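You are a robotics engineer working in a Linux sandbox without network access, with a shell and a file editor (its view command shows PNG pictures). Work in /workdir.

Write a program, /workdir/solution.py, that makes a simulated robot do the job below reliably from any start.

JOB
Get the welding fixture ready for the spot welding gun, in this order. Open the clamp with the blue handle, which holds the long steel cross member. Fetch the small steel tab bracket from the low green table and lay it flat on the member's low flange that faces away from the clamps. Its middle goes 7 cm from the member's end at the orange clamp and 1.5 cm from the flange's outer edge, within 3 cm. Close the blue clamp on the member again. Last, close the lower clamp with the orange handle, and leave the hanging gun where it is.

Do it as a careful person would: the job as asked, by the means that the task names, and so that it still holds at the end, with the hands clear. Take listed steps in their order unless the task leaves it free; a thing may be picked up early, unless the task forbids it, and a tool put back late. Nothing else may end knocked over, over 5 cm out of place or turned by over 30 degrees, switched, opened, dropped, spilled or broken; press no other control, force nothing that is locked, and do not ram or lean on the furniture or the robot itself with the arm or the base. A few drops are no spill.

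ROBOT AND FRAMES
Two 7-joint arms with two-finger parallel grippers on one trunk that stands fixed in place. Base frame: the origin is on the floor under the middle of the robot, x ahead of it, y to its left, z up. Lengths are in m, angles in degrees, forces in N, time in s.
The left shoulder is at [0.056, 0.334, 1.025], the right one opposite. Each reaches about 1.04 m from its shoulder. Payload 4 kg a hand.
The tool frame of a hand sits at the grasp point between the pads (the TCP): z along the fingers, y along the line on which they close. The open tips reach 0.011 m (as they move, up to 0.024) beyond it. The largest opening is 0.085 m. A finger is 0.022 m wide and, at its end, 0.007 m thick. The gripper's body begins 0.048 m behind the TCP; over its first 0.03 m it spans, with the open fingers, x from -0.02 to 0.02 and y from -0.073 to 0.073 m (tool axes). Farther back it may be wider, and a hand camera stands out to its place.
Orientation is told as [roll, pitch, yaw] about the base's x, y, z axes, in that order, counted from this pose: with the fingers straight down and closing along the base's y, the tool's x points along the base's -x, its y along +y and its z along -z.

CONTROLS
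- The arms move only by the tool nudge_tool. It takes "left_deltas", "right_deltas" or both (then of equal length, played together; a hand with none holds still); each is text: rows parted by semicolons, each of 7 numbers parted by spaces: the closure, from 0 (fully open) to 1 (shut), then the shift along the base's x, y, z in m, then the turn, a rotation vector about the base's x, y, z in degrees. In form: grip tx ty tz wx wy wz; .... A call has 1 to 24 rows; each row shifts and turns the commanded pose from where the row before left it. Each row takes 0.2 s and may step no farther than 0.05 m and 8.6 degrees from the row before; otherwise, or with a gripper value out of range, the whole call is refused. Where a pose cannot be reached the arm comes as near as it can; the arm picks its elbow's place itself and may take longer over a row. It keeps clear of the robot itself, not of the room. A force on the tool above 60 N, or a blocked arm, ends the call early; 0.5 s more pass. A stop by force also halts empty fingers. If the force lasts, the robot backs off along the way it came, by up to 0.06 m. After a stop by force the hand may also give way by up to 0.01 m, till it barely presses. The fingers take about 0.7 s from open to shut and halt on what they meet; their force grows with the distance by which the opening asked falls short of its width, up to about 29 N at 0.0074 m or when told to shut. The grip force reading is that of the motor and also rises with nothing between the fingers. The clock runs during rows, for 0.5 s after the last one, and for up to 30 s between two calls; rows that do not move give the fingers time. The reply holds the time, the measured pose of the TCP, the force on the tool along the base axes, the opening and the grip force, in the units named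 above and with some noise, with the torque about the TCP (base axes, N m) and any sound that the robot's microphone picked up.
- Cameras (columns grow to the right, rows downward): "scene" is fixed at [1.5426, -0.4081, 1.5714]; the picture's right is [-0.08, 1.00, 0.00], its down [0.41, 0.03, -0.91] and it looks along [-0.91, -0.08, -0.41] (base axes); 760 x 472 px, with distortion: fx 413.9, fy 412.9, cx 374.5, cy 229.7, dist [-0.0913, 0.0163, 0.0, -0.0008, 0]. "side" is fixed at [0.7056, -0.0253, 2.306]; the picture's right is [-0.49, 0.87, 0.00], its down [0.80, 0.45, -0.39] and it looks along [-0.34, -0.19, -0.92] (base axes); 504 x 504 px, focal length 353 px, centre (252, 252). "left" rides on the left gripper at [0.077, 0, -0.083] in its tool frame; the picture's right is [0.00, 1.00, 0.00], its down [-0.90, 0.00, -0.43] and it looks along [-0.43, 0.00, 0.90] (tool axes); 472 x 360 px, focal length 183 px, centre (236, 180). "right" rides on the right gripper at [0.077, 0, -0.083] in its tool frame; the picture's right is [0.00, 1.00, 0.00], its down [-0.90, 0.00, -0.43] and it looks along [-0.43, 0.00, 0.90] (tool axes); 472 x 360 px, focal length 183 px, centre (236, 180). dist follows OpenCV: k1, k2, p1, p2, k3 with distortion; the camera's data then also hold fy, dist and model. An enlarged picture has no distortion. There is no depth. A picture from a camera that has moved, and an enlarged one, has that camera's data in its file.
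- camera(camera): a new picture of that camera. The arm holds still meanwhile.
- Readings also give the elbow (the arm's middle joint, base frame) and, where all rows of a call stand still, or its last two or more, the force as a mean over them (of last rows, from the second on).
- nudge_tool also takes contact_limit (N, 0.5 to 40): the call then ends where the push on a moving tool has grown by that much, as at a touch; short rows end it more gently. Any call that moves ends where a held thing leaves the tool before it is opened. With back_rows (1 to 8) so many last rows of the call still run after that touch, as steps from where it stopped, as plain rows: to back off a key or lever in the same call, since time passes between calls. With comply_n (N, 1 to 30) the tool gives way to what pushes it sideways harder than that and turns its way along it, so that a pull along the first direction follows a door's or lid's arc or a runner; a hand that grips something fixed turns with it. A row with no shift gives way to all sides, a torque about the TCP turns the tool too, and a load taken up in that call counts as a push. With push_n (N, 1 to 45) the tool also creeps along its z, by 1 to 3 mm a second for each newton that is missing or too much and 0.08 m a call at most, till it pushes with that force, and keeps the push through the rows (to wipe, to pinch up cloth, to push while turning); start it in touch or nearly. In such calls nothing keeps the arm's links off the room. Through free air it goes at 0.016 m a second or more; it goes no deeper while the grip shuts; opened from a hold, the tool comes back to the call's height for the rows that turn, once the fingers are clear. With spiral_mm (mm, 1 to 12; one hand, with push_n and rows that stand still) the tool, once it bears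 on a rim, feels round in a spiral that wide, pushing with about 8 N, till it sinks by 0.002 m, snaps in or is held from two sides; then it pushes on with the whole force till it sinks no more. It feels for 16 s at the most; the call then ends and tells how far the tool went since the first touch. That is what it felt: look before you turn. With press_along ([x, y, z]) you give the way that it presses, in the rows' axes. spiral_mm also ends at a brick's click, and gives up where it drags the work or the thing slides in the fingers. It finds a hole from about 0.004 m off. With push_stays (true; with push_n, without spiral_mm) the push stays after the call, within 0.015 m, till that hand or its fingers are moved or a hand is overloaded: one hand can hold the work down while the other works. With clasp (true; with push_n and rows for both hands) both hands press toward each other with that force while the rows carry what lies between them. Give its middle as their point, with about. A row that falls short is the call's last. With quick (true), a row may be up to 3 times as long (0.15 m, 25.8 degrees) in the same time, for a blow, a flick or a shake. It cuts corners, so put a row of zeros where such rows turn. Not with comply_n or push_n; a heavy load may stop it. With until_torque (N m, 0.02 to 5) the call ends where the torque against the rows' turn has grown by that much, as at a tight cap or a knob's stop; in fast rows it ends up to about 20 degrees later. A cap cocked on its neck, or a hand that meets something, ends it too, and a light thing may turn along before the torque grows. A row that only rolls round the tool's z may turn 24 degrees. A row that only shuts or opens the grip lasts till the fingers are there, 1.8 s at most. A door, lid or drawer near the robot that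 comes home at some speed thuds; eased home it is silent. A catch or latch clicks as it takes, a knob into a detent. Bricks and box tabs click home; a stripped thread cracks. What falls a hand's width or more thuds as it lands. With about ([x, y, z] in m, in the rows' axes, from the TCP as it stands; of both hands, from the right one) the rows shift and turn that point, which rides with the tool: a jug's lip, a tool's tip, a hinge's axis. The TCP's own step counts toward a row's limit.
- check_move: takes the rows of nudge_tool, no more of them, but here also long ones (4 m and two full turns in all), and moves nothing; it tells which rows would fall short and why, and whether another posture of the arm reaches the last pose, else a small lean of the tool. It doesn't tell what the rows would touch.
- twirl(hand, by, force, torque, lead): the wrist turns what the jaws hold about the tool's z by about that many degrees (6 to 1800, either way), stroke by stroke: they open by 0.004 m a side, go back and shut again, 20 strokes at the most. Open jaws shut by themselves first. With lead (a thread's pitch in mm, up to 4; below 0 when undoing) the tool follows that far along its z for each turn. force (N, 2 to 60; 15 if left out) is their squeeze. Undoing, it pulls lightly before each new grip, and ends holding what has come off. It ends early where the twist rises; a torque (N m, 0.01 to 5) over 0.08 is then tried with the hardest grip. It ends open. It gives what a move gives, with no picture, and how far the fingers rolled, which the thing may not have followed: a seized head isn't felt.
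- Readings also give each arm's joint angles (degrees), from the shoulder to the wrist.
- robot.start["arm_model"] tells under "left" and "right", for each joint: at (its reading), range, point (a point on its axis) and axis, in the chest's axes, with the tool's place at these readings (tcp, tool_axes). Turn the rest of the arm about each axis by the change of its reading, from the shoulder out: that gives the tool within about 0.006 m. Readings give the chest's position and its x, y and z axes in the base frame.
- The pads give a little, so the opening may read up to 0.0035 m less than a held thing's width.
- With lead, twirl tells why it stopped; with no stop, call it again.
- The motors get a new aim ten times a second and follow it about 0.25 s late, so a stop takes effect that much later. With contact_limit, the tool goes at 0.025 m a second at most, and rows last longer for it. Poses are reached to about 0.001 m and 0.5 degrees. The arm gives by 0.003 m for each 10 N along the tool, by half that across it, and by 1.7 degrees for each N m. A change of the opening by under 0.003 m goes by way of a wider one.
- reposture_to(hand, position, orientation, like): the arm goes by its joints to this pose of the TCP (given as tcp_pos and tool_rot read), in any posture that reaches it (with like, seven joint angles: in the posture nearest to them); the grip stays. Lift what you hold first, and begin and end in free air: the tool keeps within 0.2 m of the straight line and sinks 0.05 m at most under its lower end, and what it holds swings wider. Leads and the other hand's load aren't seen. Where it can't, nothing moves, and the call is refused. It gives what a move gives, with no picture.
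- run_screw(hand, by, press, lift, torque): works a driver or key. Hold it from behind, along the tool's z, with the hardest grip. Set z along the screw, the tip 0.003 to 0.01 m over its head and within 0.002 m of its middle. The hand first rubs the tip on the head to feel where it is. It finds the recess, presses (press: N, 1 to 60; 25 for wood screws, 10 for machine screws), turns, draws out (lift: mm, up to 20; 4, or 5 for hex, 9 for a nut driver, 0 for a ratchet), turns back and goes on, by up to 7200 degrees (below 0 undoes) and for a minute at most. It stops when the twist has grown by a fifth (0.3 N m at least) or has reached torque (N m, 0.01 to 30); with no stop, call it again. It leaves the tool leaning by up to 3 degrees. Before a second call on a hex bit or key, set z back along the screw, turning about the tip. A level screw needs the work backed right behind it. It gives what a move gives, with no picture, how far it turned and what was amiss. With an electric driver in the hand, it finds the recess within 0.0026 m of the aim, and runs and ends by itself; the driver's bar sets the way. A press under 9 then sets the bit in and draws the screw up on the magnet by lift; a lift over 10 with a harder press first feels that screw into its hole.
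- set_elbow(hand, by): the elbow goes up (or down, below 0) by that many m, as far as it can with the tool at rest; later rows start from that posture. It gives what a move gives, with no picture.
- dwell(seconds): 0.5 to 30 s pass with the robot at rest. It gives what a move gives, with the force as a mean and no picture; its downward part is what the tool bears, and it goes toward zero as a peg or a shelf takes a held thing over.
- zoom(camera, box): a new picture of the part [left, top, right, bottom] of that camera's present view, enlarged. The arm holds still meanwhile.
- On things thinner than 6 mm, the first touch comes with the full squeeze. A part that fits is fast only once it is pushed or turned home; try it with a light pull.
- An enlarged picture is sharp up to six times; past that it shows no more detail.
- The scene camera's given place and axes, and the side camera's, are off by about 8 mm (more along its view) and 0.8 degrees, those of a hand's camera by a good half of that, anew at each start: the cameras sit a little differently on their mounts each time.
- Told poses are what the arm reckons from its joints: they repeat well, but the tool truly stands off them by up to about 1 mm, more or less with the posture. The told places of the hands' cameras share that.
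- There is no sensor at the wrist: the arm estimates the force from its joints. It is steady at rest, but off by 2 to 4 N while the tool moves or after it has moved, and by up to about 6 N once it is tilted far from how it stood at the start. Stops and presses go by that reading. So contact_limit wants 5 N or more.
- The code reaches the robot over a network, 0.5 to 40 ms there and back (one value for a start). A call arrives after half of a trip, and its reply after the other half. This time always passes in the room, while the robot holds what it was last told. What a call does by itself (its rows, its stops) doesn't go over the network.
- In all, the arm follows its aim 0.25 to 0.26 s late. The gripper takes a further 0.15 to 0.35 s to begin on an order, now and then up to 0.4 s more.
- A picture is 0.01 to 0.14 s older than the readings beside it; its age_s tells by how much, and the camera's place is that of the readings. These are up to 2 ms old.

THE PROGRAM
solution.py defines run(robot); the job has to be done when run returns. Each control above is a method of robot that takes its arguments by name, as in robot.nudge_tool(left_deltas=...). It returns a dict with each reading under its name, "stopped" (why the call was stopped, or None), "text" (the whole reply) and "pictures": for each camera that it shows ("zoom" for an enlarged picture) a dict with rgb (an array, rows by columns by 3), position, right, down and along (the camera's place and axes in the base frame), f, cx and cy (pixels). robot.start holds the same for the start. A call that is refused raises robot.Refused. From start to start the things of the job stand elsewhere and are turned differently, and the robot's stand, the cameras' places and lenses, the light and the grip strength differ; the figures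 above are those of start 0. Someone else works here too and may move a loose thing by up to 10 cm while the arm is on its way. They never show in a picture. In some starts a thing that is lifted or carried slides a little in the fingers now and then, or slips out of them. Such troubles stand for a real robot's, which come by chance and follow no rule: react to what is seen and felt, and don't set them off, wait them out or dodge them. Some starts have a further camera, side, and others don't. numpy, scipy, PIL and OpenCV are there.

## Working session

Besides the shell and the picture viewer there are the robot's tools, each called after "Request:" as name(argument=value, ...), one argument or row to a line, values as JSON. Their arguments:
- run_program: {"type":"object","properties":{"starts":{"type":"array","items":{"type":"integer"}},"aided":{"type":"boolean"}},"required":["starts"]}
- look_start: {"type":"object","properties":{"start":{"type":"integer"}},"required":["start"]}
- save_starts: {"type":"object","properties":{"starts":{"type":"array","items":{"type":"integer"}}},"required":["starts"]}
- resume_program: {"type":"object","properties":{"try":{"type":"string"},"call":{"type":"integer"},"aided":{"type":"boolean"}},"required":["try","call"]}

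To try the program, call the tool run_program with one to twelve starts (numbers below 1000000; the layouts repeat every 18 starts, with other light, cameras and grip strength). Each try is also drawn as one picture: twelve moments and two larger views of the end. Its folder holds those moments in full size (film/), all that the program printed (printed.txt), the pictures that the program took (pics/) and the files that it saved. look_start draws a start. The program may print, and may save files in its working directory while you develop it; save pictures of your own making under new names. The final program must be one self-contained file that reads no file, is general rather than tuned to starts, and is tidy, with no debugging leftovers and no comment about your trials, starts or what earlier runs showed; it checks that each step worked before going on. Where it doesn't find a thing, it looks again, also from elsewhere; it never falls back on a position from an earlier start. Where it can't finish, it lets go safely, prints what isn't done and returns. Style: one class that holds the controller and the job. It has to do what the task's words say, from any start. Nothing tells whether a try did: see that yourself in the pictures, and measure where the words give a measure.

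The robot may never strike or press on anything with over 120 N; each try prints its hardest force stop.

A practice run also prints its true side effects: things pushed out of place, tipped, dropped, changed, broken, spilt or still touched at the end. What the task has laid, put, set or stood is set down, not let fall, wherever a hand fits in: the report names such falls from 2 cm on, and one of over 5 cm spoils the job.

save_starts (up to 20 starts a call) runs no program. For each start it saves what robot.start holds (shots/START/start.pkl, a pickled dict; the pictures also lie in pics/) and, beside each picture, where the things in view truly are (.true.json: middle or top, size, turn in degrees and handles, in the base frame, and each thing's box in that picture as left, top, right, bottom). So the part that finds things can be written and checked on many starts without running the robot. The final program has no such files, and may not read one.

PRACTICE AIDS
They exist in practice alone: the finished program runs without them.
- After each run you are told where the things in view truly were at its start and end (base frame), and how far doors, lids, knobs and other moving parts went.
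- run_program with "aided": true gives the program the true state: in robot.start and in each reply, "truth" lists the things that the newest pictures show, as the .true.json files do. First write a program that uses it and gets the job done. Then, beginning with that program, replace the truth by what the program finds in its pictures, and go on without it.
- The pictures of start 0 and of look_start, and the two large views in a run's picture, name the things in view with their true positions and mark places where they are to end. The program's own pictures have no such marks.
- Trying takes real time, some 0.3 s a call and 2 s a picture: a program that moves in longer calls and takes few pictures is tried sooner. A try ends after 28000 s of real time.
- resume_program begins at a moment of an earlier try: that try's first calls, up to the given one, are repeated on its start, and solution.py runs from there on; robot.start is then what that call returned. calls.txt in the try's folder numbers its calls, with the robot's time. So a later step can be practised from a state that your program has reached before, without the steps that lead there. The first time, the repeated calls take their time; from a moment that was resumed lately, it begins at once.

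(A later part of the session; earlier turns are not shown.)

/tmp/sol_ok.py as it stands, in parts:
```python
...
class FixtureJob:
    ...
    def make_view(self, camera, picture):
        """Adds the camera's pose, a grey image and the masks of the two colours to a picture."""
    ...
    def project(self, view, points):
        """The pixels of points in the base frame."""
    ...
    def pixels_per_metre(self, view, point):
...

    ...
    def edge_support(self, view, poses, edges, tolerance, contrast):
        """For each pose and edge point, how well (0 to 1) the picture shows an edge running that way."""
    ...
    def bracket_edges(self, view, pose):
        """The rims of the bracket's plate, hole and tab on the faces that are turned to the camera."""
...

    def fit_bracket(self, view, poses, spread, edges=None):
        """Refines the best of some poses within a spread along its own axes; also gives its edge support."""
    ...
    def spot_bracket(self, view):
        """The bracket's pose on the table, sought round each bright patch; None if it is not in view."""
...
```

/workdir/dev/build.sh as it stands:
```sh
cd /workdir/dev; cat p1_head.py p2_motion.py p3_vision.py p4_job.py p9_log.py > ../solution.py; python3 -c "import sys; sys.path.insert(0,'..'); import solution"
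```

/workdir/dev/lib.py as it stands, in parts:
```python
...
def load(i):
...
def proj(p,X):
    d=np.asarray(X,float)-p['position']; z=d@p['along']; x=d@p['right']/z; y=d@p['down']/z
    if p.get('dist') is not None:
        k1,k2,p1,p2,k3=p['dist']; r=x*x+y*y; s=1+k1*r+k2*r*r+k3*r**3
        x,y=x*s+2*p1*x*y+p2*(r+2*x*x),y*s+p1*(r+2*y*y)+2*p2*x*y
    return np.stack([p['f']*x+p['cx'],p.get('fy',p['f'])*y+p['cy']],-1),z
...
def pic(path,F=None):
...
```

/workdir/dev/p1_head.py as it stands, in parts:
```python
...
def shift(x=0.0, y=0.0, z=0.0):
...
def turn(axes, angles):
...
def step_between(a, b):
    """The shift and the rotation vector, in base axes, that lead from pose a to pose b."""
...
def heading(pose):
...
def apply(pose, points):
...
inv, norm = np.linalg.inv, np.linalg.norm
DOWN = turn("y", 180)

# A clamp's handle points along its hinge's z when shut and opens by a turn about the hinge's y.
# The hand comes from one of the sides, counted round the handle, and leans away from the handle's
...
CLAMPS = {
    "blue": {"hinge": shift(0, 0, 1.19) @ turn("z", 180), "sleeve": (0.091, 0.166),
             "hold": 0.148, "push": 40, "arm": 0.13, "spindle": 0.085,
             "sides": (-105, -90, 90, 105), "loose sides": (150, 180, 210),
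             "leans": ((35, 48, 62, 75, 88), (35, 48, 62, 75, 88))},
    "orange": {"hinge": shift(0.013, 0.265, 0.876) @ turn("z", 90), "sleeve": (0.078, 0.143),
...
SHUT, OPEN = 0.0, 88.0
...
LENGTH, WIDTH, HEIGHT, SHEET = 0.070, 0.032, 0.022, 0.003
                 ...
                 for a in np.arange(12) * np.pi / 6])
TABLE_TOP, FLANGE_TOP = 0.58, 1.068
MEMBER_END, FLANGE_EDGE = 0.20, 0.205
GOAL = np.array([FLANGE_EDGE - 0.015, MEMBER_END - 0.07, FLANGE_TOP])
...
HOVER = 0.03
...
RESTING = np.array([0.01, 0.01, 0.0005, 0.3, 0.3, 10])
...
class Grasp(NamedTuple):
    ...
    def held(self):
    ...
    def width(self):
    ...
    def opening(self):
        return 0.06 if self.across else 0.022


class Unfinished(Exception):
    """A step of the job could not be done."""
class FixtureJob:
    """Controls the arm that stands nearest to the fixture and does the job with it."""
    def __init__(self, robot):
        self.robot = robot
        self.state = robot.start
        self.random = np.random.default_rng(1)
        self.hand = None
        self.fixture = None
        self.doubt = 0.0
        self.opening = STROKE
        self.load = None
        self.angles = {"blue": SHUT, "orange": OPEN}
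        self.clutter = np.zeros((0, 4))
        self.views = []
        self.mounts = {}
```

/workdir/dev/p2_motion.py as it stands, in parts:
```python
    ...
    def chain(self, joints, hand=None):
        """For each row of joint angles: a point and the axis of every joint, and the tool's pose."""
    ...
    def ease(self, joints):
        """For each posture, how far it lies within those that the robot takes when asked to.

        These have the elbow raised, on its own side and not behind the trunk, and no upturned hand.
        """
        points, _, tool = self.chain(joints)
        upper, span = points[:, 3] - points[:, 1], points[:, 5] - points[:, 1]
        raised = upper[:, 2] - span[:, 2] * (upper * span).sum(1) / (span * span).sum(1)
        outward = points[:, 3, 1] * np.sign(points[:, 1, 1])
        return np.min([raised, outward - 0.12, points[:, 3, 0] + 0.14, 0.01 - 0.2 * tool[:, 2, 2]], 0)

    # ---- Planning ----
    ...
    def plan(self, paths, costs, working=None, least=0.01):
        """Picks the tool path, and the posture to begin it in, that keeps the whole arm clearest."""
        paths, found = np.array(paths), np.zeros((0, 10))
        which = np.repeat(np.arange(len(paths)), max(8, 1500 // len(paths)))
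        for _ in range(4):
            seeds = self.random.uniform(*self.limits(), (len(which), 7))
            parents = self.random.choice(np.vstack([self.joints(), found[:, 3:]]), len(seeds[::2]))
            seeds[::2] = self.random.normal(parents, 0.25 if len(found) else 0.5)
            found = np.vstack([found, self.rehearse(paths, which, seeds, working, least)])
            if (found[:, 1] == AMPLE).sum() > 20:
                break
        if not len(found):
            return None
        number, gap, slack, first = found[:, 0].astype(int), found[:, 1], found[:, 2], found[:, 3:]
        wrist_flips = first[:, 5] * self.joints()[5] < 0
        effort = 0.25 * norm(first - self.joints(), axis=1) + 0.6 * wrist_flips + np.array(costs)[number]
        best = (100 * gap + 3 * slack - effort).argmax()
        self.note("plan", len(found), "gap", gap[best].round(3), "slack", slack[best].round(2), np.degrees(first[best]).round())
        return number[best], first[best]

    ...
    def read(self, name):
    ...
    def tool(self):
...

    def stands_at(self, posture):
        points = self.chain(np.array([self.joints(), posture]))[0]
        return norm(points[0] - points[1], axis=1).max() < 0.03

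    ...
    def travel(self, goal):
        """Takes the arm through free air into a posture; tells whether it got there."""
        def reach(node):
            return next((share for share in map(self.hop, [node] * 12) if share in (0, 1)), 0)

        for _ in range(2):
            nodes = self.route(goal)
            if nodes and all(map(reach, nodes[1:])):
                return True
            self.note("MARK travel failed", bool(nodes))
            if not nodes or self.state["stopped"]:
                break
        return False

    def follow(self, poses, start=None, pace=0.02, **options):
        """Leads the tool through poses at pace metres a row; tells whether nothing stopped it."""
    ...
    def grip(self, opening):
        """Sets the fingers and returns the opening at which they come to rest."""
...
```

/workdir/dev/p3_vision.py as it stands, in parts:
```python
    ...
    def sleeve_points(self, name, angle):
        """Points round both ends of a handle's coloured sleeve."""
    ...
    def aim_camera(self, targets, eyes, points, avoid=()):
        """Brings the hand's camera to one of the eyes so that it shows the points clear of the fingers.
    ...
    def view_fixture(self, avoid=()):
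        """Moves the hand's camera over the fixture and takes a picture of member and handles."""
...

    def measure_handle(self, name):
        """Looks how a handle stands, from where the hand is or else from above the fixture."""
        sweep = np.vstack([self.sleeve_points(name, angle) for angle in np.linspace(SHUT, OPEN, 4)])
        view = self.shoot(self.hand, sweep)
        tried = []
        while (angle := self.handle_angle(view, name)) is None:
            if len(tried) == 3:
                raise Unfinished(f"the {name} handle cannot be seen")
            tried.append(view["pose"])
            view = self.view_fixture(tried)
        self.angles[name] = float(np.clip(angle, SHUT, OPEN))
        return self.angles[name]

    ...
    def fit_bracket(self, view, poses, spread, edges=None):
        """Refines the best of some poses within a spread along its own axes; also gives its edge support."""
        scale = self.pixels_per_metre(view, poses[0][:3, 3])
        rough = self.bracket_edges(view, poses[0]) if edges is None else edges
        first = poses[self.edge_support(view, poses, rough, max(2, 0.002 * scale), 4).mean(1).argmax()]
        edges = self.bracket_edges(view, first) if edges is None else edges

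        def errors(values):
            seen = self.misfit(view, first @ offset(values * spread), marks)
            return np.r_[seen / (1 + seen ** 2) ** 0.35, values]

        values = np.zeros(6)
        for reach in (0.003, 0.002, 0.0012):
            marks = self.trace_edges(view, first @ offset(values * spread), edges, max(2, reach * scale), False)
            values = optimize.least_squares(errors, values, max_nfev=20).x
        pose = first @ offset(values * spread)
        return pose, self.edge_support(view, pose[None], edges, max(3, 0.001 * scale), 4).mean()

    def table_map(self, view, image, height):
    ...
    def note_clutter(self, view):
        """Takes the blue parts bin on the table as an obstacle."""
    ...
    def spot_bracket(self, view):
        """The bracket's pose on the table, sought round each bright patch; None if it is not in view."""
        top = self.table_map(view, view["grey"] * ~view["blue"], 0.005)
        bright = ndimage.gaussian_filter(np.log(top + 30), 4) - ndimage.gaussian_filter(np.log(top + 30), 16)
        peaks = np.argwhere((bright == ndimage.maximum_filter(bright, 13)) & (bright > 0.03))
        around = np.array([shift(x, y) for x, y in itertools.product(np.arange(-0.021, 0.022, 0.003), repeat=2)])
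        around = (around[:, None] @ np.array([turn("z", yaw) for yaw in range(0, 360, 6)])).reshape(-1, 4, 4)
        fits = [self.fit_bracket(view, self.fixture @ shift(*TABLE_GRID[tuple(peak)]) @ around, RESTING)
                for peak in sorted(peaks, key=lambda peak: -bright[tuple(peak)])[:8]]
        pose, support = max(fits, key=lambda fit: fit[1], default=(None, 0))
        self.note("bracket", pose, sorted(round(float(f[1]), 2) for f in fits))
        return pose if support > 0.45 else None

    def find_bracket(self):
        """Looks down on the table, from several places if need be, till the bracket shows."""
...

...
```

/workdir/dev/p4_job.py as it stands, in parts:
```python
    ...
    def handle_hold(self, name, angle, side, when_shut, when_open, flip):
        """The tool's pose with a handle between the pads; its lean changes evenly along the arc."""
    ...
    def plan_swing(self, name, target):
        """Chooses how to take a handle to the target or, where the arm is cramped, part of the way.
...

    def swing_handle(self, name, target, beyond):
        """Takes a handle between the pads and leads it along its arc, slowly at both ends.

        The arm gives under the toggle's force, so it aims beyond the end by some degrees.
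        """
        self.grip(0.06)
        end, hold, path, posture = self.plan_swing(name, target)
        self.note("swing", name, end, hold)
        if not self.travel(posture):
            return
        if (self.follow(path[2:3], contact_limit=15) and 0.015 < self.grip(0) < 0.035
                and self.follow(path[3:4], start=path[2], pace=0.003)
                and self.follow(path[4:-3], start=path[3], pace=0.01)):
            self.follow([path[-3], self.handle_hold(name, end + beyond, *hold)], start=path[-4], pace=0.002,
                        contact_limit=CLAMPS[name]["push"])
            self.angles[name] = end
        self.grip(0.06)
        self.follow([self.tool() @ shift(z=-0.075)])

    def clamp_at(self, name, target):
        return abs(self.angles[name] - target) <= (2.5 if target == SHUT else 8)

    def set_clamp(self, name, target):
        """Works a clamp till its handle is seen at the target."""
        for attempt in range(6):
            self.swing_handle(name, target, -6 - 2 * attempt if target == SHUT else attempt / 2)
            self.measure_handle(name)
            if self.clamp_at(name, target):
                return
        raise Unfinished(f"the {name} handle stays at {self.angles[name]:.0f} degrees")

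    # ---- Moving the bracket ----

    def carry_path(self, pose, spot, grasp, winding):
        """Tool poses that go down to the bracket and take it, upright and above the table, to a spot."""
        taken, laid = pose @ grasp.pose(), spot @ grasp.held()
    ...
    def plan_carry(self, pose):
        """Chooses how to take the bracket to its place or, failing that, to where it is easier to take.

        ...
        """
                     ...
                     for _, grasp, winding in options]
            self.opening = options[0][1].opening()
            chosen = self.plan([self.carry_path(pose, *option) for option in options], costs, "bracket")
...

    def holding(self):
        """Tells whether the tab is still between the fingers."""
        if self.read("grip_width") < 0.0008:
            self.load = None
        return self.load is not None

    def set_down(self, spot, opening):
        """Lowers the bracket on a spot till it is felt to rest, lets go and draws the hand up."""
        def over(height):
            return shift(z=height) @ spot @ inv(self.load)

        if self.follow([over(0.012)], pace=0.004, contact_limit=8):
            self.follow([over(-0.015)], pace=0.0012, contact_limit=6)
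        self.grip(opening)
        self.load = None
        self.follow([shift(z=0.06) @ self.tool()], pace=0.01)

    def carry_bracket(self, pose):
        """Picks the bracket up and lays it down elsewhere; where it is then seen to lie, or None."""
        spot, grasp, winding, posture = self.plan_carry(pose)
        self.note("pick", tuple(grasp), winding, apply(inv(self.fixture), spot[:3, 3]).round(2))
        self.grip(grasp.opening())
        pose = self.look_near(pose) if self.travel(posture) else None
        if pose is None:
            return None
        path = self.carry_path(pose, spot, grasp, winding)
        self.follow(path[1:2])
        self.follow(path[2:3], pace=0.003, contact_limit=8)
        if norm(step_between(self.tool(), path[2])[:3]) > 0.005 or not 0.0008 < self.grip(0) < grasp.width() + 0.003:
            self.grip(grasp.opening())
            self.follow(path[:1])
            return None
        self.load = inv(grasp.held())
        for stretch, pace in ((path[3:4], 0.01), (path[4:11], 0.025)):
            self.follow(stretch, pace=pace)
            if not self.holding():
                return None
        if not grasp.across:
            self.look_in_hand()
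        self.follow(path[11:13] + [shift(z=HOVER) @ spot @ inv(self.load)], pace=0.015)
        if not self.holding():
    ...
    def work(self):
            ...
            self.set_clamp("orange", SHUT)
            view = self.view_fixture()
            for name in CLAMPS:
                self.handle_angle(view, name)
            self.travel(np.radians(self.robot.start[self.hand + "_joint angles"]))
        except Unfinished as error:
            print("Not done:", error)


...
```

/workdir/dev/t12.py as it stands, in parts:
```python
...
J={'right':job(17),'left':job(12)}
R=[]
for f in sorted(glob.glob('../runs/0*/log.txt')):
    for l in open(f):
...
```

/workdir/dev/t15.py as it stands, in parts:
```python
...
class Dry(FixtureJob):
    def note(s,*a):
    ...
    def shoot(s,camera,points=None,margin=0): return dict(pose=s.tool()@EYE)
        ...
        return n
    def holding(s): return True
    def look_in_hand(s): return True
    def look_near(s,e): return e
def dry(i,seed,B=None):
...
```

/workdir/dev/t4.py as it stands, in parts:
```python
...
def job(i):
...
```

View /tmp/a.png

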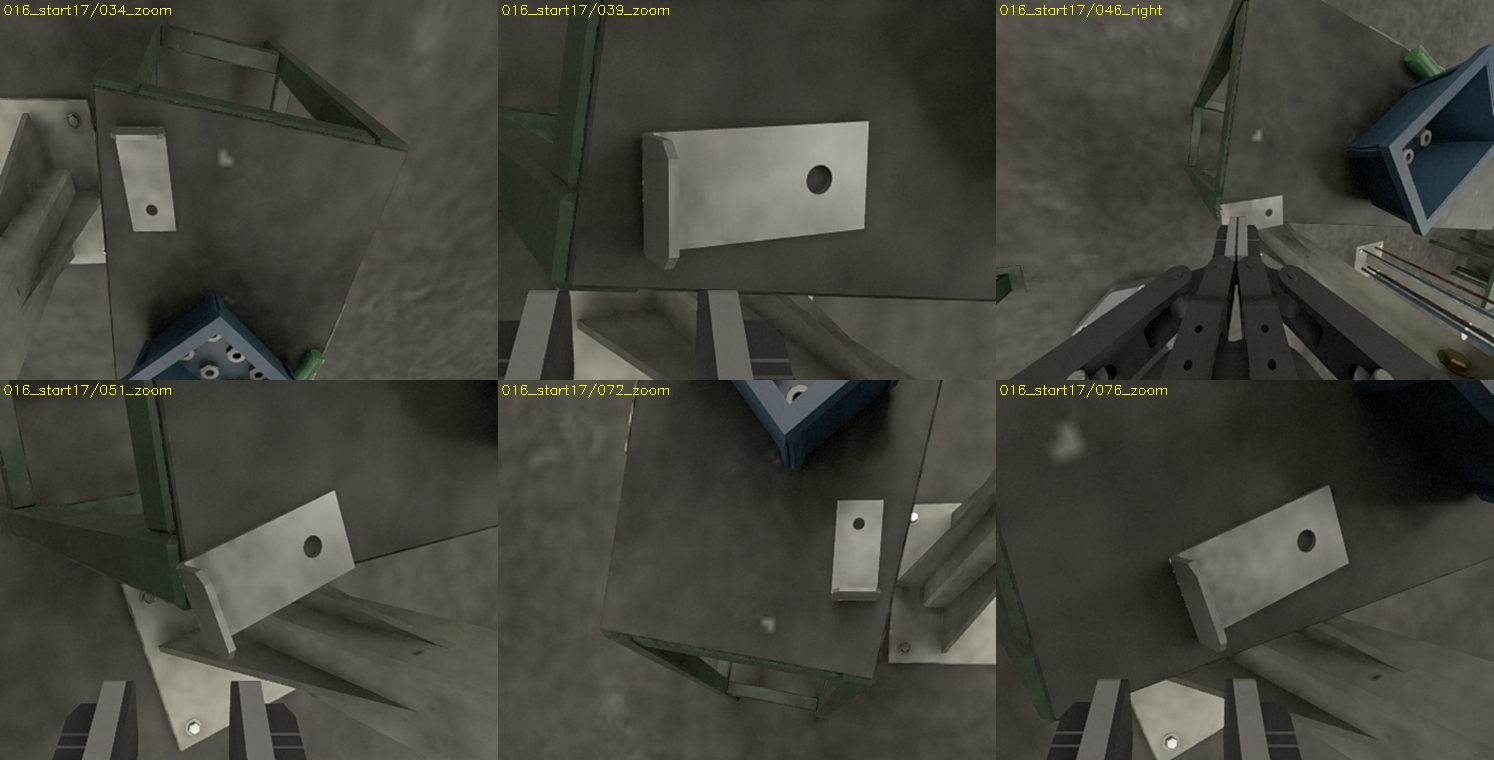

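```bash
cd /workdir/dev && cat > /tmp/q.py <<'E'
import sys; sys.path.insert(0,'/workdir/dev')
from t12 import *
np.set_printoptions(suppress=True,precision=2,linewidth=200)
rows=[]
for st,F,q,h in R:
    if st=='R': continue
    p=J[h].chain(np.radians(q))[0]; dev=norm(p[1,3]-p[2,3])
    s,e,w=p[1,1],p[1,3],p[1,5]; u=(w-s)/norm(w-s); v=e-s-((e-s)@u)*u; up=np.array([0,0,1.])-u[2]*u
    sw=np.degrees(np.arccos(v@up/norm(v)/norm(up)))
    rows.append((F['under'],F['ex'],F['ewz'],sw,F['j2'],F['ez'],dev,p[2,3,2]-p[1,3,2]))
A=np.array(rows); A=A[A[:,1]>-.14]
for name,c,bins in (('under',0,(-1,-.1,-.05,0,.03,.06,.1,.15,1)),('ewz',2,(-1,-.2,-.1,-.05,0,.05,.1,1)),('sw',3,(0,30,50,60,70,80,90,110,180)),('j2',4,(0,30,50,60,70,80,130))):
    print(name)
    for a,b in zip(bins,bins[1:]):
        B=A[(A[:,c]>=a)&(A[:,c]<b)]
        if len(B): print('  ',a,b,len(B),'dev>3cm',(B[:,6]>.03).sum(),'>1.5cm',(B[:,6]>.015).sum(),'max',B[:,6].max().round(3))
print(A[A[:,6]>.015])
E
python3 /tmp/q.py
```

```text
{'o': 555, 'R': 88, 'D': 39}
under
   -1 -0.1 5 dev>3cm 4 >1.5cm 4 max 0.576
   -0.1 -0.05 4 dev>3cm 0 >1.5cm 1 max 0.021
   -0.05 0 37 dev>3cm 1 >1.5cm 2 max 0.035
   0 0.03 103 dev>3cm 6 >1.5cm 8 max 0.084
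   0.03 0.06 60 dev>3cm 2 >1.5cm 6 max 0.065
   0.06 0.1 50 dev>3cm 0 >1.5cm 4 max 0.026
   0.1 0.15 62 dev>3cm 1 >1.5cm 4 max 0.047
   0.15 1 132 dev>3cm 0 >1.5cm 4 max 0.021
ewz
   -1 -0.2 141 dev>3cm 2 >1.5cm 5 max 0.214
   -0.2 -0.1 79 dev>3cm 2 >1.5cm 4 max 0.576
   -0.1 -0.05 36 dev>3cm 5 >1.5cm 7 max 0.084
   -0.05 0 45 dev>3cm 4 >1.5cm 11 max 0.065
   0 0.05 29 dev>3cm 0 >1.5cm 1 max 0.019
   0.05 0.1 19 dev>3cm 1 >1.5cm 2 max 0.047
   0.1 1 104 dev>3cm 0 >1.5cm 3 max 0.021
sw
   0 30 269 dev>3cm 1 >1.5cm 3 max 0.047
   30 50 59 dev>3cm 0 >1.5cm 7 max 0.021
   50 60 27 dev>3cm 0 >1.5cm 4 max 0.026
   60 70 17 dev>3cm 0 >1.5cm 0 max 0.013
   70 80 16 dev>3cm 1 >1.5cm 3 max 0.035
   80 90 19 dev>3cm 7 >1.5cm 9 max 0.084
   90 110 15 dev>3cm 1 >1.5cm 1 max 0.035
   110 180 31 dev>3cm 4 >1.5cm 6 max 0.576
j2
   0 30 305 dev>3cm 0 >1.5cm 6 max 0.021
   30 50 64 dev>3cm 0 >1.5cm 8 max 0.026
   50 60 29 dev>3cm 0 >1.5cm 0 max 0.014
   60 70 17 dev>3cm 1 >1.5cm 4 max 0.035
   70 80 32 dev>3cm 10 >1.5cm 12 max 0.576
   80 130 6 dev>3cm 3 >1.5cm 3 max 0.24
[[  0.14   0.24   0.02  41.31  30.4    1.39   0.02   0.01]
 [  0.14   0.11  -0.03   4.81   7.8    1.44   0.02   0.  ]
 [  0.21   0.22   0.2   31.68  25.1    1.41   0.02   0.01]
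 [  0.2   -0.11   0.15  32.35  26.3    1.4    0.02  -0.01]
 [  0.1   -0.12  -0.03  48.64  30.1    1.39   0.02   0.01]
 [ -0.01  -0.01  -0.31 140.51  18.     1.43   0.02   0.  ]
 [  0.08   0.03  -0.07  58.56  43.8    1.32   0.03   0.02]
 [ -0.13  -0.01  -0.19 126.68  93.9    0.99   0.24   0.23]
 [  0.04   0.18  -0.2   46.11  17.7    1.42   0.02  -0.  ]
 [  0.2   -0.09   0.1   15.42  32.5    1.38   0.02  -0.  ]
 [ -0.17  -0.12  -0.31 170.23  81.1    1.09   0.21   0.1 ]
 [ -0.15   0.03  -0.2  139.46  81.1    1.09   0.21   0.12]
 [ -0.02   0.11  -0.07  94.52  77.2    1.11   0.03   0.03]
 [  0.01  -0.13  -0.23  77.53  31.8    1.38   0.02   0.01]
 [ -0.09   0.    -0.15 172.59  64.7    1.21   0.02   0.  ]
 [ -0.14   0.16  -0.19 132.97  78.1    1.11   0.58   0.14]
 [  0.2    0.36   0.23  35.12  67.3    1.19   0.02   0.01]
 [  0.1   -0.11  -0.01  42.66  28.8    1.4    0.02  -0.01]
 [  0.07   0.22  -0.11  56.02  32.     1.38   0.02   0.01]
 [  0.09   0.21  -0.06  54.28  32.7    1.38   0.02   0.01]
 [  0.06  -0.07  -0.04  52.27  35.3    1.37   0.02  -0.  ]
 [  0.11   0.4    0.1    5.04  71.4    1.16   0.05   0.04]
 [  0.01  -0.09  -0.05  86.79  73.6    1.15   0.08   0.08]
 [  0.05  -0.1   -0.    77.25  69.5    1.18   0.04   0.03]
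 [  0.05  -0.11  -0.    76.56  68.7    1.18   0.02   0.02]
 [  0.01  -0.09  -0.05  87.02  73.7    1.15   0.06   0.06]
 [  0.04  -0.09  -0.02  80.71  70.6    1.17   0.03   0.03]
 [  0.01  -0.09  -0.05  87.02  73.7    1.15   0.05   0.05]
 [  0.03  -0.09  -0.04  83.57  72.1    1.16   0.03   0.03]
 [  0.02  -0.09  -0.05  86.01  73.3    1.15   0.03   0.03]
 [  0.03  -0.09  -0.03  82.47  71.4    1.17   0.06   0.06]
 [  0.01  -0.09  -0.06  88.76  74.9    1.14   0.08   0.07]
 [  0.03  -0.1   -0.04  83.4   71.8    1.16   0.04   0.04]]/workdir/dev/t12.py:15: RuntimeWarning: invalid value encountered in arccos
  F=dict(ey=e[1]*sg,ex=e[0],ez=e[2],under=v[2],wy=w[1]*sg,wx=w[0],wz=w[2],tx=t[1,0,3],ty=t[1,1,3]*sg,tz=t[1,2,3],tilt=np.degrees(np.arccos(-t[1,2,2])),dq=abs(q[1]-q[0]).max(),sv=sv[-1,-1],svmin=sv[:,-1].min(),ewz=e[2]-w[2],etz=e[2]-t[1,2,3],dist=norm(t[1,:3,3]-t[0,:3,3]),rot=norm(step_between(t[0],t[1])[3:]),reach=norm(t[1,:3,3]-s))
```

```bash
cd /workdir/dev && grep -h "angle blue" ../runs/0*/log.txt | awk '{print $NF}' | sort -n | uniq -c | awk '$2<80' | tr '\n' ';'; cat > t16.py <<'E'
# features of true and false bracket fits in stored table pictures
from t4 import *
from lib import pic
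import glob,re,pickle
np.set_printoptions(suppress=True,precision=2,linewidth=200)
rows=[]
for d in sorted(glob.glob('../runs/01[0-46]*'))[int(sys.argv[1])::2]:
    i=int(d.split('start')[1]); j=job(i%18)
    try: L=open(d+'/log.txt').read()
    except: continue
    AT=[(np.array(m[1].split(),float),float(m[0])) for m in re.findall(r'\] (-?[\d.]+) \d+ AT \[(.*?)\]',L)]
    for f in sorted(glob.glob(d+'/pics/*.png')):
        p=pic(f); e=apply(inv(j.fixture),p['position'])
        if not(e[2]<.9 and .1<e[0]<.4 and e[2]>.79): continue
        v=j.make_view(j.hand,p); fits=[]
        orig=FixtureJob.fit_bracket
        j.fit_bracket=lambda *a: (fits.append(orig(j,*a)),fits[-1])[1]
        j.spot_bracket(v)
        for P,s in fits:
            c=apply(inv(j.fixture)@P,[0,0,.011]); ok=any(norm(c-a)<.012 and abs((heading(P)-y+180)%360-180)<10 for a,y in AT)
            E=j.bracket_edges(v,P); sc=j.pixels_per_metre(v,P[:3,3]); S=j.edge_support(v,P[None],E,max(3,.001*sc),4)[0]
            def g(pts): 
                px=j.project(v,apply(P,pts)); return ndimage.map_coordinates(v['grey'],[px[:,1],px[:,0]],order=1)
            plate=g([(x,y,SHEET) for x in np.linspace(-.031,.02,8) for y in(-.011,-.007,.007,.011)]); hole=g([(-.02,0,SHEET/2)])[0]
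            rows.append((ok,s,S[:12].mean(),S[12:].mean(),(S>.3).mean(),np.percentile(plate,10)/max(hole,1),plate.std()/max(plate.mean(),1),f))
pickle.dump(rows,open(f'/tmp/r{sys.argv[1]}.pkl','wb'))
E
export OMP_NUM_THREADS=1; (python3 t16.py 0 & python3 t16.py 1; wait); python3 - <<'E'
import pickle,numpy as np
np.set_printoptions(suppress=True,precision=2,linewidth=200)
R=pickle.load(open('/tmp/r0.pkl','rb'))+pickle.load(open('/tmp/r1.pkl','rb'))
A=np.array([r[:7] for r in R],float); T=A[A[:,0]==1]; F=A[A[:,0]==0]
print(len(T),len(F)); print('true lowest'); print(T[np.argsort(T[:,1])[:8]]); print(T.min(0)); print('false highest'); print(F[np.argsort(-F[:,1])[:12]]); print(F.max(0))
E
```

```text
     40 -0.0;      4 6.7;25 167
true lowest
[[1.   0.57 0.46 0.59 0.91 1.53 0.27]
 [1.   0.57 0.48 0.59 0.91 1.54 0.27]
 [1.   0.6  0.56 0.61 0.88 3.02 0.06]
 [1.   0.6  0.56 0.61 0.89 2.63 0.05]
 [1.   0.61 0.58 0.62 0.95 2.61 0.04]
 [1.   0.61 0.44 0.65 0.98 2.86 0.24]
 [1.   0.61 0.61 0.62 0.88 3.37 0.07]
 [1.   0.62 0.68 0.6  0.84 4.43 0.07]]
[1.   0.57 0.44 0.59 0.84 1.53 0.03]
false highest
[[0.   0.48 0.61 0.44 0.89 2.18 0.36]
 [0.   0.47 0.6  0.44 0.89 2.15 0.37]
 [0.   0.47 0.63 0.43 0.82 2.64 0.38]
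 [0.   0.47 0.66 0.42 0.82 2.06 0.4 ]
 [0.   0.46 0.58 0.43 0.86 1.9  0.47]
 [0.   0.44 0.63 0.39 0.79 1.72 0.4 ]
 [0.   0.44 0.63 0.39 0.77 1.69 0.4 ]
 [0.   0.44 0.65 0.38 0.74 2.37 0.42]
 [0.   0.43 0.63 0.38 0.79 1.12 0.37]
 [0.   0.43 0.63 0.38 0.79 1.12 0.37]
 [0.   0.42 0.64 0.37 0.72 1.32 0.51]
 [0.   0.42 0.53 0.39 0.81 0.95 0.39]]
[ 0.    0.48  0.66  0.47  0.89 19.03  1.  ]
```

```bash
cd /workdir/dev && python3 - <<'E'
import pickle,numpy as np
R=pickle.load(open('/tmp/r0.pkl','rb'))+pickle.load(open('/tmp/r1.pkl','rb'))
F=sorted([r for r in R if not r[0]],key=lambda r:-r[1])
fs=list(dict.fromkeys(r[7] for r in F[:14])); print(fs)
T=sorted([r for r in R if r[0]],key=lambda r:-r[6]); print([(round(r[6],2),r[7]) for r in T[:4]])
from t4 import *
from lib import pic
ims=[]
for f in (fs[:2]+[T[0][7]]):
    i=int(f.split('start')[1].split('/')[0]); j=job(i%18); p=pic(f); v=j.make_view(j.hand,p); fits=[]
    j.fit_bracket=lambda *a: (fits.append(FixtureJob.fit_bracket(j,*a)),fits[-1])[1]
    j.spot_bracket(v); im=cv2.imread(f)
    for P,s in fits:
        if s>.4:
            for q in j.project(v,apply(P,j.bracket_edges(v,P)[:,:3])): cv2.circle(im,tuple(int(x) for x in q),1,(0,0,255) if s<.5 else (0,255,0),-1)
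    ims.append(im)
cv2.imwrite('/tmp/a.png',np.hstack(ims))
E
```

```text
['../runs/016_start16/pics/031_zoom.png', '../runs/016_start12/pics/041_zoom.png', '../runs/010_start6/pics/035_zoom.png', '../runs/010_start1/pics/033_zoom.png', '../runs/016_start12/pics/032_zoom.png', '../runs/014_start1/pics/032_zoom.png', '../runs/010_start1/pics/041_zoom.png', '../runs/014_start11/pics/037_zoom.png', '../runs/010_start0/pics/031_zoom.png']
[(np.float32(0.27), '../runs/016_start13/pics/045_zoom.png'), (np.float32(0.27), '../runs/016_start13/pics/045_zoom.png'), (np.float32(0.24), '../runs/014_start9/pics/049_zoom.png'), (np.float32(0.13), '../runs/016_start12/pics/041_zoom.png')]
```

View /tmp/a.png

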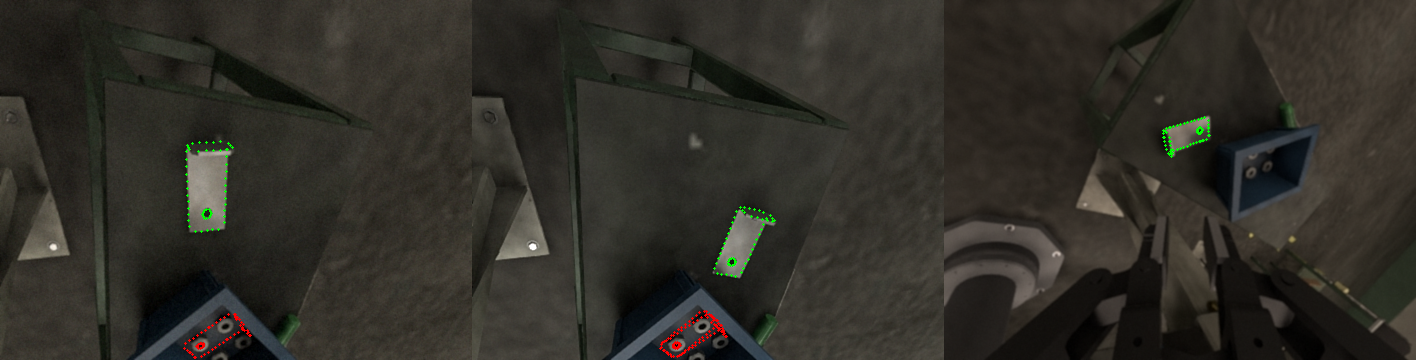

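```bash
cd /workdir/dev && python3 - <<'E'
h=open('p1_head.py').read()
h=h.replace("        return 0.06 if self.across else 0.022\n","        return (0.06 if self.across else 0.022) + 0.0005 * abs(self.rock) + 0.0004 * abs(self.twist)\n")
h=h.replace("        self.views = []\n","        self.balked = []\n        self.views = []\n")
h=h.replace('''TABLE_TOP, FLANGE_TOP''','''FACE = np.array([(x, y, SHEET) for x in np.linspace(-0.03, 0.02, 8) for y in (-0.01, 0.01)])
TABLE_TOP, FLANGE_TOP''',1)
open('p1_head.py','w').write(h)

m=open('p2_motion.py').read()
m=m.replace('''        raised = upper[:, 2] - span[:, 2] * (upper * span).sum(1) / (span * span).sum(1)
        outward = points[:, 3, 1] * np.sign(points[:, 1, 1])
        return np.min([raised, outward - 0.12, points[:, 3, 0] + 0.14, 0.01 - 0.2 * tool[:, 2, 2]], 0)
''','''        bend = upper - span * ((upper * span).sum(1) / (span * span).sum(1))[:, None]
        return np.min([bend[:, 2], np.maximum(upper[:, 2] - 0.23, bend[:, 2] - 0.55 * norm(bend, axis=1)),
                       points[:, 3, 1] * np.sign(points[:, 1, 1]) - 0.12, points[:, 3, 0] + 0.14,
                       0.01 - 0.2 * tool[:, 2, 2]], 0)
''')
m=m.replace('''        best = (100 * gap + 3 * slack - effort).argmax()
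''','''        effort += sum(3 * (norm((first - posture)[:, :4], axis=1) < 0.4) for posture in self.balked)
        best = (100 * gap + 3 * slack - effort).argmax()
''')
m=m.replace('''            if not nodes or self.state["stopped"]:
                break
        return False
''','''            if not nodes or self.state["stopped"]:
                break
        self.balked.append(goal)
        return False
''')
open('p2_motion.py','w').write(m)

v=open('p3_vision.py').read()
v=v.replace('''        return pose, self.edge_support(view, pose[None], edges, max(3, 0.001 * scale), 4).mean()
''','''        blue = ndimage.map_coordinates(view["blue"].astype(float), self.project(view, apply(pose, FACE)).T[::-1], order=0)
        return pose, self.edge_support(view, pose[None], edges, max(3, 0.001 * scale), 4).mean() * (1 - blue.mean())
''')
open('p3_vision.py','w').write(v)

j=open('p4_job.py').read()
a=j.index('    def swing_handle('); b=j.index('    # ---- Moving the bracket')
j=j[:a]+'''    def swing_handle(self, name, target, beyond):
        """Takes a handle between the pads and leads it along its arc, slowly at both ends.

        The arm gives under the toggle's force, so it aims beyond the end by some degrees
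        and takes that back as the fingers open.
        """
        self.grip(0.06)
        end, hold, path, posture = self.plan_swing(name, target)
        self.note("swing", name, end, hold)
        if not self.travel(posture):
            return
        past = self.handle_hold(name, end + beyond * (end == target), *hold)
        if (self.follow(path[2:3], contact_limit=15) and 0.015 < self.grip(0) < 0.035
                and self.follow(path[3:4], start=path[2], pace=0.003)
                and self.follow(path[4:-3], start=path[3], pace=0.01)):
            self.angles[name] = end
            if self.follow([path[-3], past], start=path[-4], pace=0.002, contact_limit=CLAMPS[name]["push"]):
                self.opening = 0.06
                self.follow([past, path[-3]], start=past, pace=0.006)
        self.grip(0.06)
        self.follow([self.tool() @ shift(z=-0.075)], pace=0.01)

    def clamp_at(self, name, target):
        return abs(self.angles[name] - target) <= (2.5 if target == SHUT else 8)

    def set_clamp(self, name, target):
        """Works a clamp till its handle is seen at the target."""
        for beyond in (8, 10, 12, 14, 14, 14):
            self.swing_handle(name, target, -beyond if target == SHUT else 0)
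            self.measure_handle(name)
            if self.clamp_at(name, target):
                return
        raise Unfinished(f"the {name} handle stays at {self.angles[name]:.0f} degrees")

'''+j[b:]
a=j.index('    def holding(')
j=j[:a]+'''    def holding(self):
        """Tells whether there is still something between the shut fingers."""
        return self.read("grip_width") > 0.0008

    def let_go(self, opening):
        self.grip(opening)
        self.load = None
        self.follow([shift(z=0.06) @ self.tool()], pace=0.01)

    def pick(self, path, grasp):
        """Goes down to the bracket and pinches it; backs off again where that fails."""
        self.follow(path[1:2])
        self.follow(path[2:3], pace=0.003, contact_limit=8)
        if self.is_at(path[2]) and grasp.width() - 0.004 < self.grip(0) < grasp.width() + 0.003 and self.holding():
            self.load = inv(grasp.held())
            return True
        self.grip(grasp.opening())
        self.follow(path[:1])
        return False

    def convey(self, path, spot, grasp):
        """Carries the bracket till it hovers over the spot, making up for its sliding in the fingers."""
        def stretch(poses, pace, look):
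            if not (self.follow(poses, pace=pace) and self.holding()):
                return False
            if look and not grasp.across:
                self.look_in_hand()
            return True

        return (stretch(path[3:4], 0.01, False) and stretch(path[4:11], 0.025, True)
                and stretch(path[11:13] + [shift(z=HOVER) @ spot @ inv(self.load)], 0.015, True))

    def lower(self, spot):
        """Lowers the bracket on a spot; tells whether it is felt to rest at that height."""
        laid = spot @ inv(self.load)
        self.follow([shift(z=0.012) @ laid], pace=0.004, contact_limit=8)
        for _ in range(2):
            touched = not self.follow([shift(z=-0.015) @ laid], pace=0.0012, contact_limit=6)
            if self.tool()[2, 3] - laid[2, 3] < 0.01:
                return touched and self.holding()
        return False

    def put_back(self, path, pose):
        """Frees the fingers; a bracket that they still hold first goes back to where it was taken."""
        if self.holding():
            nearest = norm(step_between(np.array(path[:-1]), self.tool())[:, :3], axis=1).argmin()
            self.follow(path[nearest:2:-1], pace=0.015)
            self.lower(pose)
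        self.let_go(0.05)

    def carry_bracket(self, pose):
        """Picks the bracket up and lays it down elsewhere; where it is then seen to lie, or None."""
        spot, grasp, winding, posture = self.plan_carry(pose)
        self.note("pick", tuple(grasp), winding, apply(inv(self.fixture), spot[:3, 3]).round(2))
        self.grip(grasp.opening())
        pose = self.look_near(pose) if self.travel(posture) else None
        if pose is None:
            return None
        path = self.carry_path(pose, spot, grasp, winding)
        try:
            if self.pick(path, grasp) and self.convey(path, spot, grasp) and self.lower(spot):
                self.let_go(grasp._replace(rock=0, twist=0).opening())
                return self.look_near(spot)
        finally:
            if self.load is not None:
                self.put_back(path, pose)
        return None

    def in_place(self, pose):
        return norm(apply(inv(self.fixture), pose[:3, 3]) - GOAL) < 0.02

    def fetch_bracket(self):
        """Brings the bracket to the flange, again if need be, till it is seen in its place."""
        pose = self.find_bracket()
        for _ in range(12):
            pose = self.carry_bracket(pose)
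            if pose is None:
                pose = self.find_bracket()
            if self.in_place(pose):
                return
        raise Unfinished("the bracket does not get to its place")

    # ---- The job ----

    def check_result(self):
        """Looks once more that the bracket lies in its place and both handles are home."""
        pose = self.find_on_flange()
        if pose is None or not self.in_place(pose):
            raise Unfinished("the bracket is no longer seen in its place")
        for name in CLAMPS:
            self.measure_handle(name)
            if not self.clamp_at(name, SHUT):
                self.set_clamp(name, SHUT)

    def withdraw(self):
        """Opens the hand and takes the arm back to where it began."""
        if self.views:
            self.grip(0.06)
            self.travel(np.radians(self.robot.start[self.hand + "_joint angles"]))

    def work(self):
        steps = [("finding the fixture", self.locate_fixture),
                 ("opening the blue clamp", lambda: self.set_clamp("blue", OPEN)),
                 ("laying the bracket on the flange", self.fetch_bracket),
                 ("closing the blue clamp", lambda: self.set_clamp("blue", SHUT)),
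                 ("closing the orange clamp", lambda: self.set_clamp("orange", SHUT)),
                 ("the last check", self.check_result)]
        for k, (_, step) in enumerate(steps):
            try:
                step()
            except (Unfinished, self.robot.Refused) as reason:
                print(f"Not done: {', '.join(name for name, _ in steps[k:])} ({reason}).")
                break
        self.withdraw()


def run(robot):
    FixtureJob(robot).work()
'''
j=j.replace("self.opening = options[0][1].opening()","self.opening = options[-1][1].opening()")
open('p4_job.py','w').write(j)

m=open('p2_motion.py').read()
m=m.replace('''    def stands_at(self''','''    def is_at(self, pose):
        return norm(self.read("tcp_pos") - pose[:3, 3]) < 0.005

    def stands_at(self''')
open('p2_motion.py','w').write(m)

v=open('p3_vision.py').read()
a=v.index('    def find_bracket('); b=v.index('    def look_near(')
v=v[:a]+'''    def find_on_table(self, middle, tried):
        """Looks down on a stretch of the table, from a place unlike those tried; the bracket's pose, or None."""
        eyes = list(itertools.product((0.18, 0.24, 0.3), (0.26, 0.32), (0.82, 0.88)))
        area = apply(self.fixture, list(itertools.product((0.17, 0.41), (middle - 0.1, middle + 0.09), [TABLE_TOP])))
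        self.aim_camera(area, eyes, area, tried)
        view = self.shoot(self.hand, area, 25)
        tried.append(view["pose"])
        self.note_clutter(view)
        return self.spot_bracket(view)

    def find_on_flange(self):
        """Looks down on the flange round the bracket's place; the bracket's pose, or None."""
        eyes = list(itertools.product((0.17, 0.21, 0.25), (0.16, 0.22, 0.28), (1.28, 1.33)))
        area = apply(self.fixture @ shift(*GOAL), list(itertools.product((-0.05, 0.05), (-0.11, 0.1), [0])))
        self.aim_camera(area, eyes, area)
        poses = [self.fixture @ shift(*GOAL) @ shift(x, y)
                 for x, y in itertools.product(np.arange(-0.015, 0.016, 0.003), np.arange(-0.09, 0.07, 0.003))]
        poses = (np.array(poses)[:, None] @ ALL_ROUND).reshape(-1, 4, 4)
        pose, support = self.fit_bracket(self.shoot(self.hand, area), poses, RESTING)
        self.note("bracket", pose, "flange", round(support, 2))
        return pose if support > 0.42 else None

    def find_bracket(self):
        """Seeks the bracket on the table and on the flange, from several places if need be."""
        tried = []
        for middle in (0.2, None, 0.2, 0.05, -0.1, None, 0.12):
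            pose = self.find_on_flange() if middle is None else self.find_on_table(middle, tried)
            if pose is not None:
                return pose
        raise Unfinished("the bracket is not to be found")

'''+v[b:]
v=v.replace("@ np.array([turn(\"z\", yaw) for yaw in range(0, 360, 6)])).reshape","@ ALL_ROUND).reshape")
open('p3_vision.py','w').write(v)
h=open('p1_head.py').read()
h=h.replace('DOWN = turn("y", 180)\n','DOWN = turn("y", 180)\nALL_ROUND = np.array([turn("z", yaw) for yaw in range(0, 360, 6)])\n')
open('p1_head.py','w').write(h)
E
sh build.sh; cat > lg.sh <<'E'
#!/bin/sh
# short log of runs
for d in "$@"; do echo "== $d $(cat $d/printed.txt)"; grep -E "^[0-9]+ (bracket|pick|swing|angle)|left the|thud|passed its|blocked|Refus|MARK" $d/log.txt | sed -E 's/array//g; s/ +/ /g; s/\[(0\.[0-9]+, ){5}/[/' | cut -c1-${W:-170}; done
E
export OMP_NUM_THREADS=1; sed -i "s/    def holding(s): return True/    def holding(s): return True\n    def lower(s,spot): return s.follow([spot@inv(s.load)])\n    def pick(s,path,grasp):\n        s.w=grasp.width(); return FixtureJob.pick(s,path,grasp)/" t15.py; (python3 t15.py 1 0 6 3 4 > /tmp/o1 2>&1 &  python3 t15.py 1 9 12 17 > /tmp/o2 2>&1; wait); cat /tmp/o1 /tmp/o2
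```

```text
0 1 10s hops 15 len [0.7, 2.3, 2.1, 1.9, 2.9, 1.3, 2.9, 1.6, 1.3, 2.6] gap [45, 45, 45, 45, 45, 22, 45, 45, 45] ['88(-105,75,75,180)', '0(-105,75,75,180)', '0(0,45,-60,180)']
6 1 9s hops 14 len [1.0, 2.8, 0.5, 2.6, 2.7, 1.4, 2.5, 1.7, 1.3, 2.3] gap [45, 45, 45, 45, 45, 15, 45, 45, 45] ['88(-105,75,75,180)', '0(-105,62,75,180)', '0(0,45,-60,180)']
3 1 16s hops 23 len [5.9, 2.8, 3.7, 1.9, 3.7, 1.4, 3.2, 1.5, 1.0, 5.6] gap [45, 45, 45, 45, 45, 26, 45, 45, 45] ['88(-90,48,48,0)', '0(-105,75,88,0)', '0(0,45,-60,0)']
4 1 9s hops 19 len [1.6, 3.4, 0.6, 2.1, 2.7, 3.7, 3.6, 1.2, 1.5, 3.2] gap [45, 45, 45, 45, 45, 20, 45, 45, 45] ['88(-90,75,75,180)', '0(-90,75,75,180)', '0(0,45,-60,180)']
9 1 15s hops 20 len [1.5, 4.5, 0.9, 2.7, 5.9, 1.4, 3.5, 2.2, 3.6, 4.4] gap [45, 45, 45, 45, 45, 19, 45, 45, 45] ['88(-90,48,35,0)', '0(-90,48,35,0)', '0(0,45,-60,180)']
12 1 15s hops 24 len [1.1, 4.2, 4.2, 2.1, 4.1, 1.2, 2.4, 3.1, 1.0, 3.7] gap [45, 45, 45, 45, 25, 24, 45, 45, 45] ['88(-90,48,48,0)', '0(-90,48,48,0)', '0(0,45,-60,0)']
17 1 16s hops 26 len [2.7, 3.7, 0.1, 5.2, 3.4, 1.5, 4.7, 2.4, 3.0, 6.4] gap [45, 45, 45, 28, 45, 16, 44, 28, 45] ['88(-90,88,88,0)', '0(-105,88,88,0)', '0(-30,20,-60,0)']
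```

```bash
cd /workdir/dev && python3 - <<'E'
j=open('p4_job.py').read()
j=j.replace('''        for name in CLAMPS:
            self.measure_handle(name)
            if not self.clamp_at(name, SHUT):
                self.set_clamp(name, SHUT)
''','''        view = self.view_fixture()
        for name in CLAMPS:
            if self.measure_handle(name, view) > SHUT + 5:
                self.set_clamp(name, SHUT)
''')
j=j.replace('''    def clamp_at(self, name, target):
        return abs(self.angles[name] - target) <= (2.5 if target == SHUT else 8)

''','')
j=j.replace('''            self.measure_handle(name)
            if self.clamp_at(name, target):
                return
''','''            if abs(self.measure_handle(name, self.shoot(self.hand, sweep)) - target) <= (2.5 if target == SHUT else 8):
                return
''')
j=j.replace('''        for beyond in (8, 10''','''        sweep = np.vstack([self.sleeve_points(name, angle) for angle in np.linspace(SHUT, OPEN, 4)])
        for beyond in (8, 10''')
open('p4_job.py','w').write(j)
v=open('p3_vision.py').read()
v=v.replace('''    def measure_handle(self, name):
        """Looks how a handle stands, from where the hand is or else from above the fixture."""
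        sweep = np.vstack([self.sleeve_points(name, angle) for angle in np.linspace(SHUT, OPEN, 4)])
        view = self.shoot(self.hand, sweep)
''','''    def measure_handle(self, name, view):
        """Measures how a handle stands, in the given view or else from above the fixture."""
''')
open('p3_vision.py','w').write(v)
E
sh build.sh
```

```text
(no output)
```

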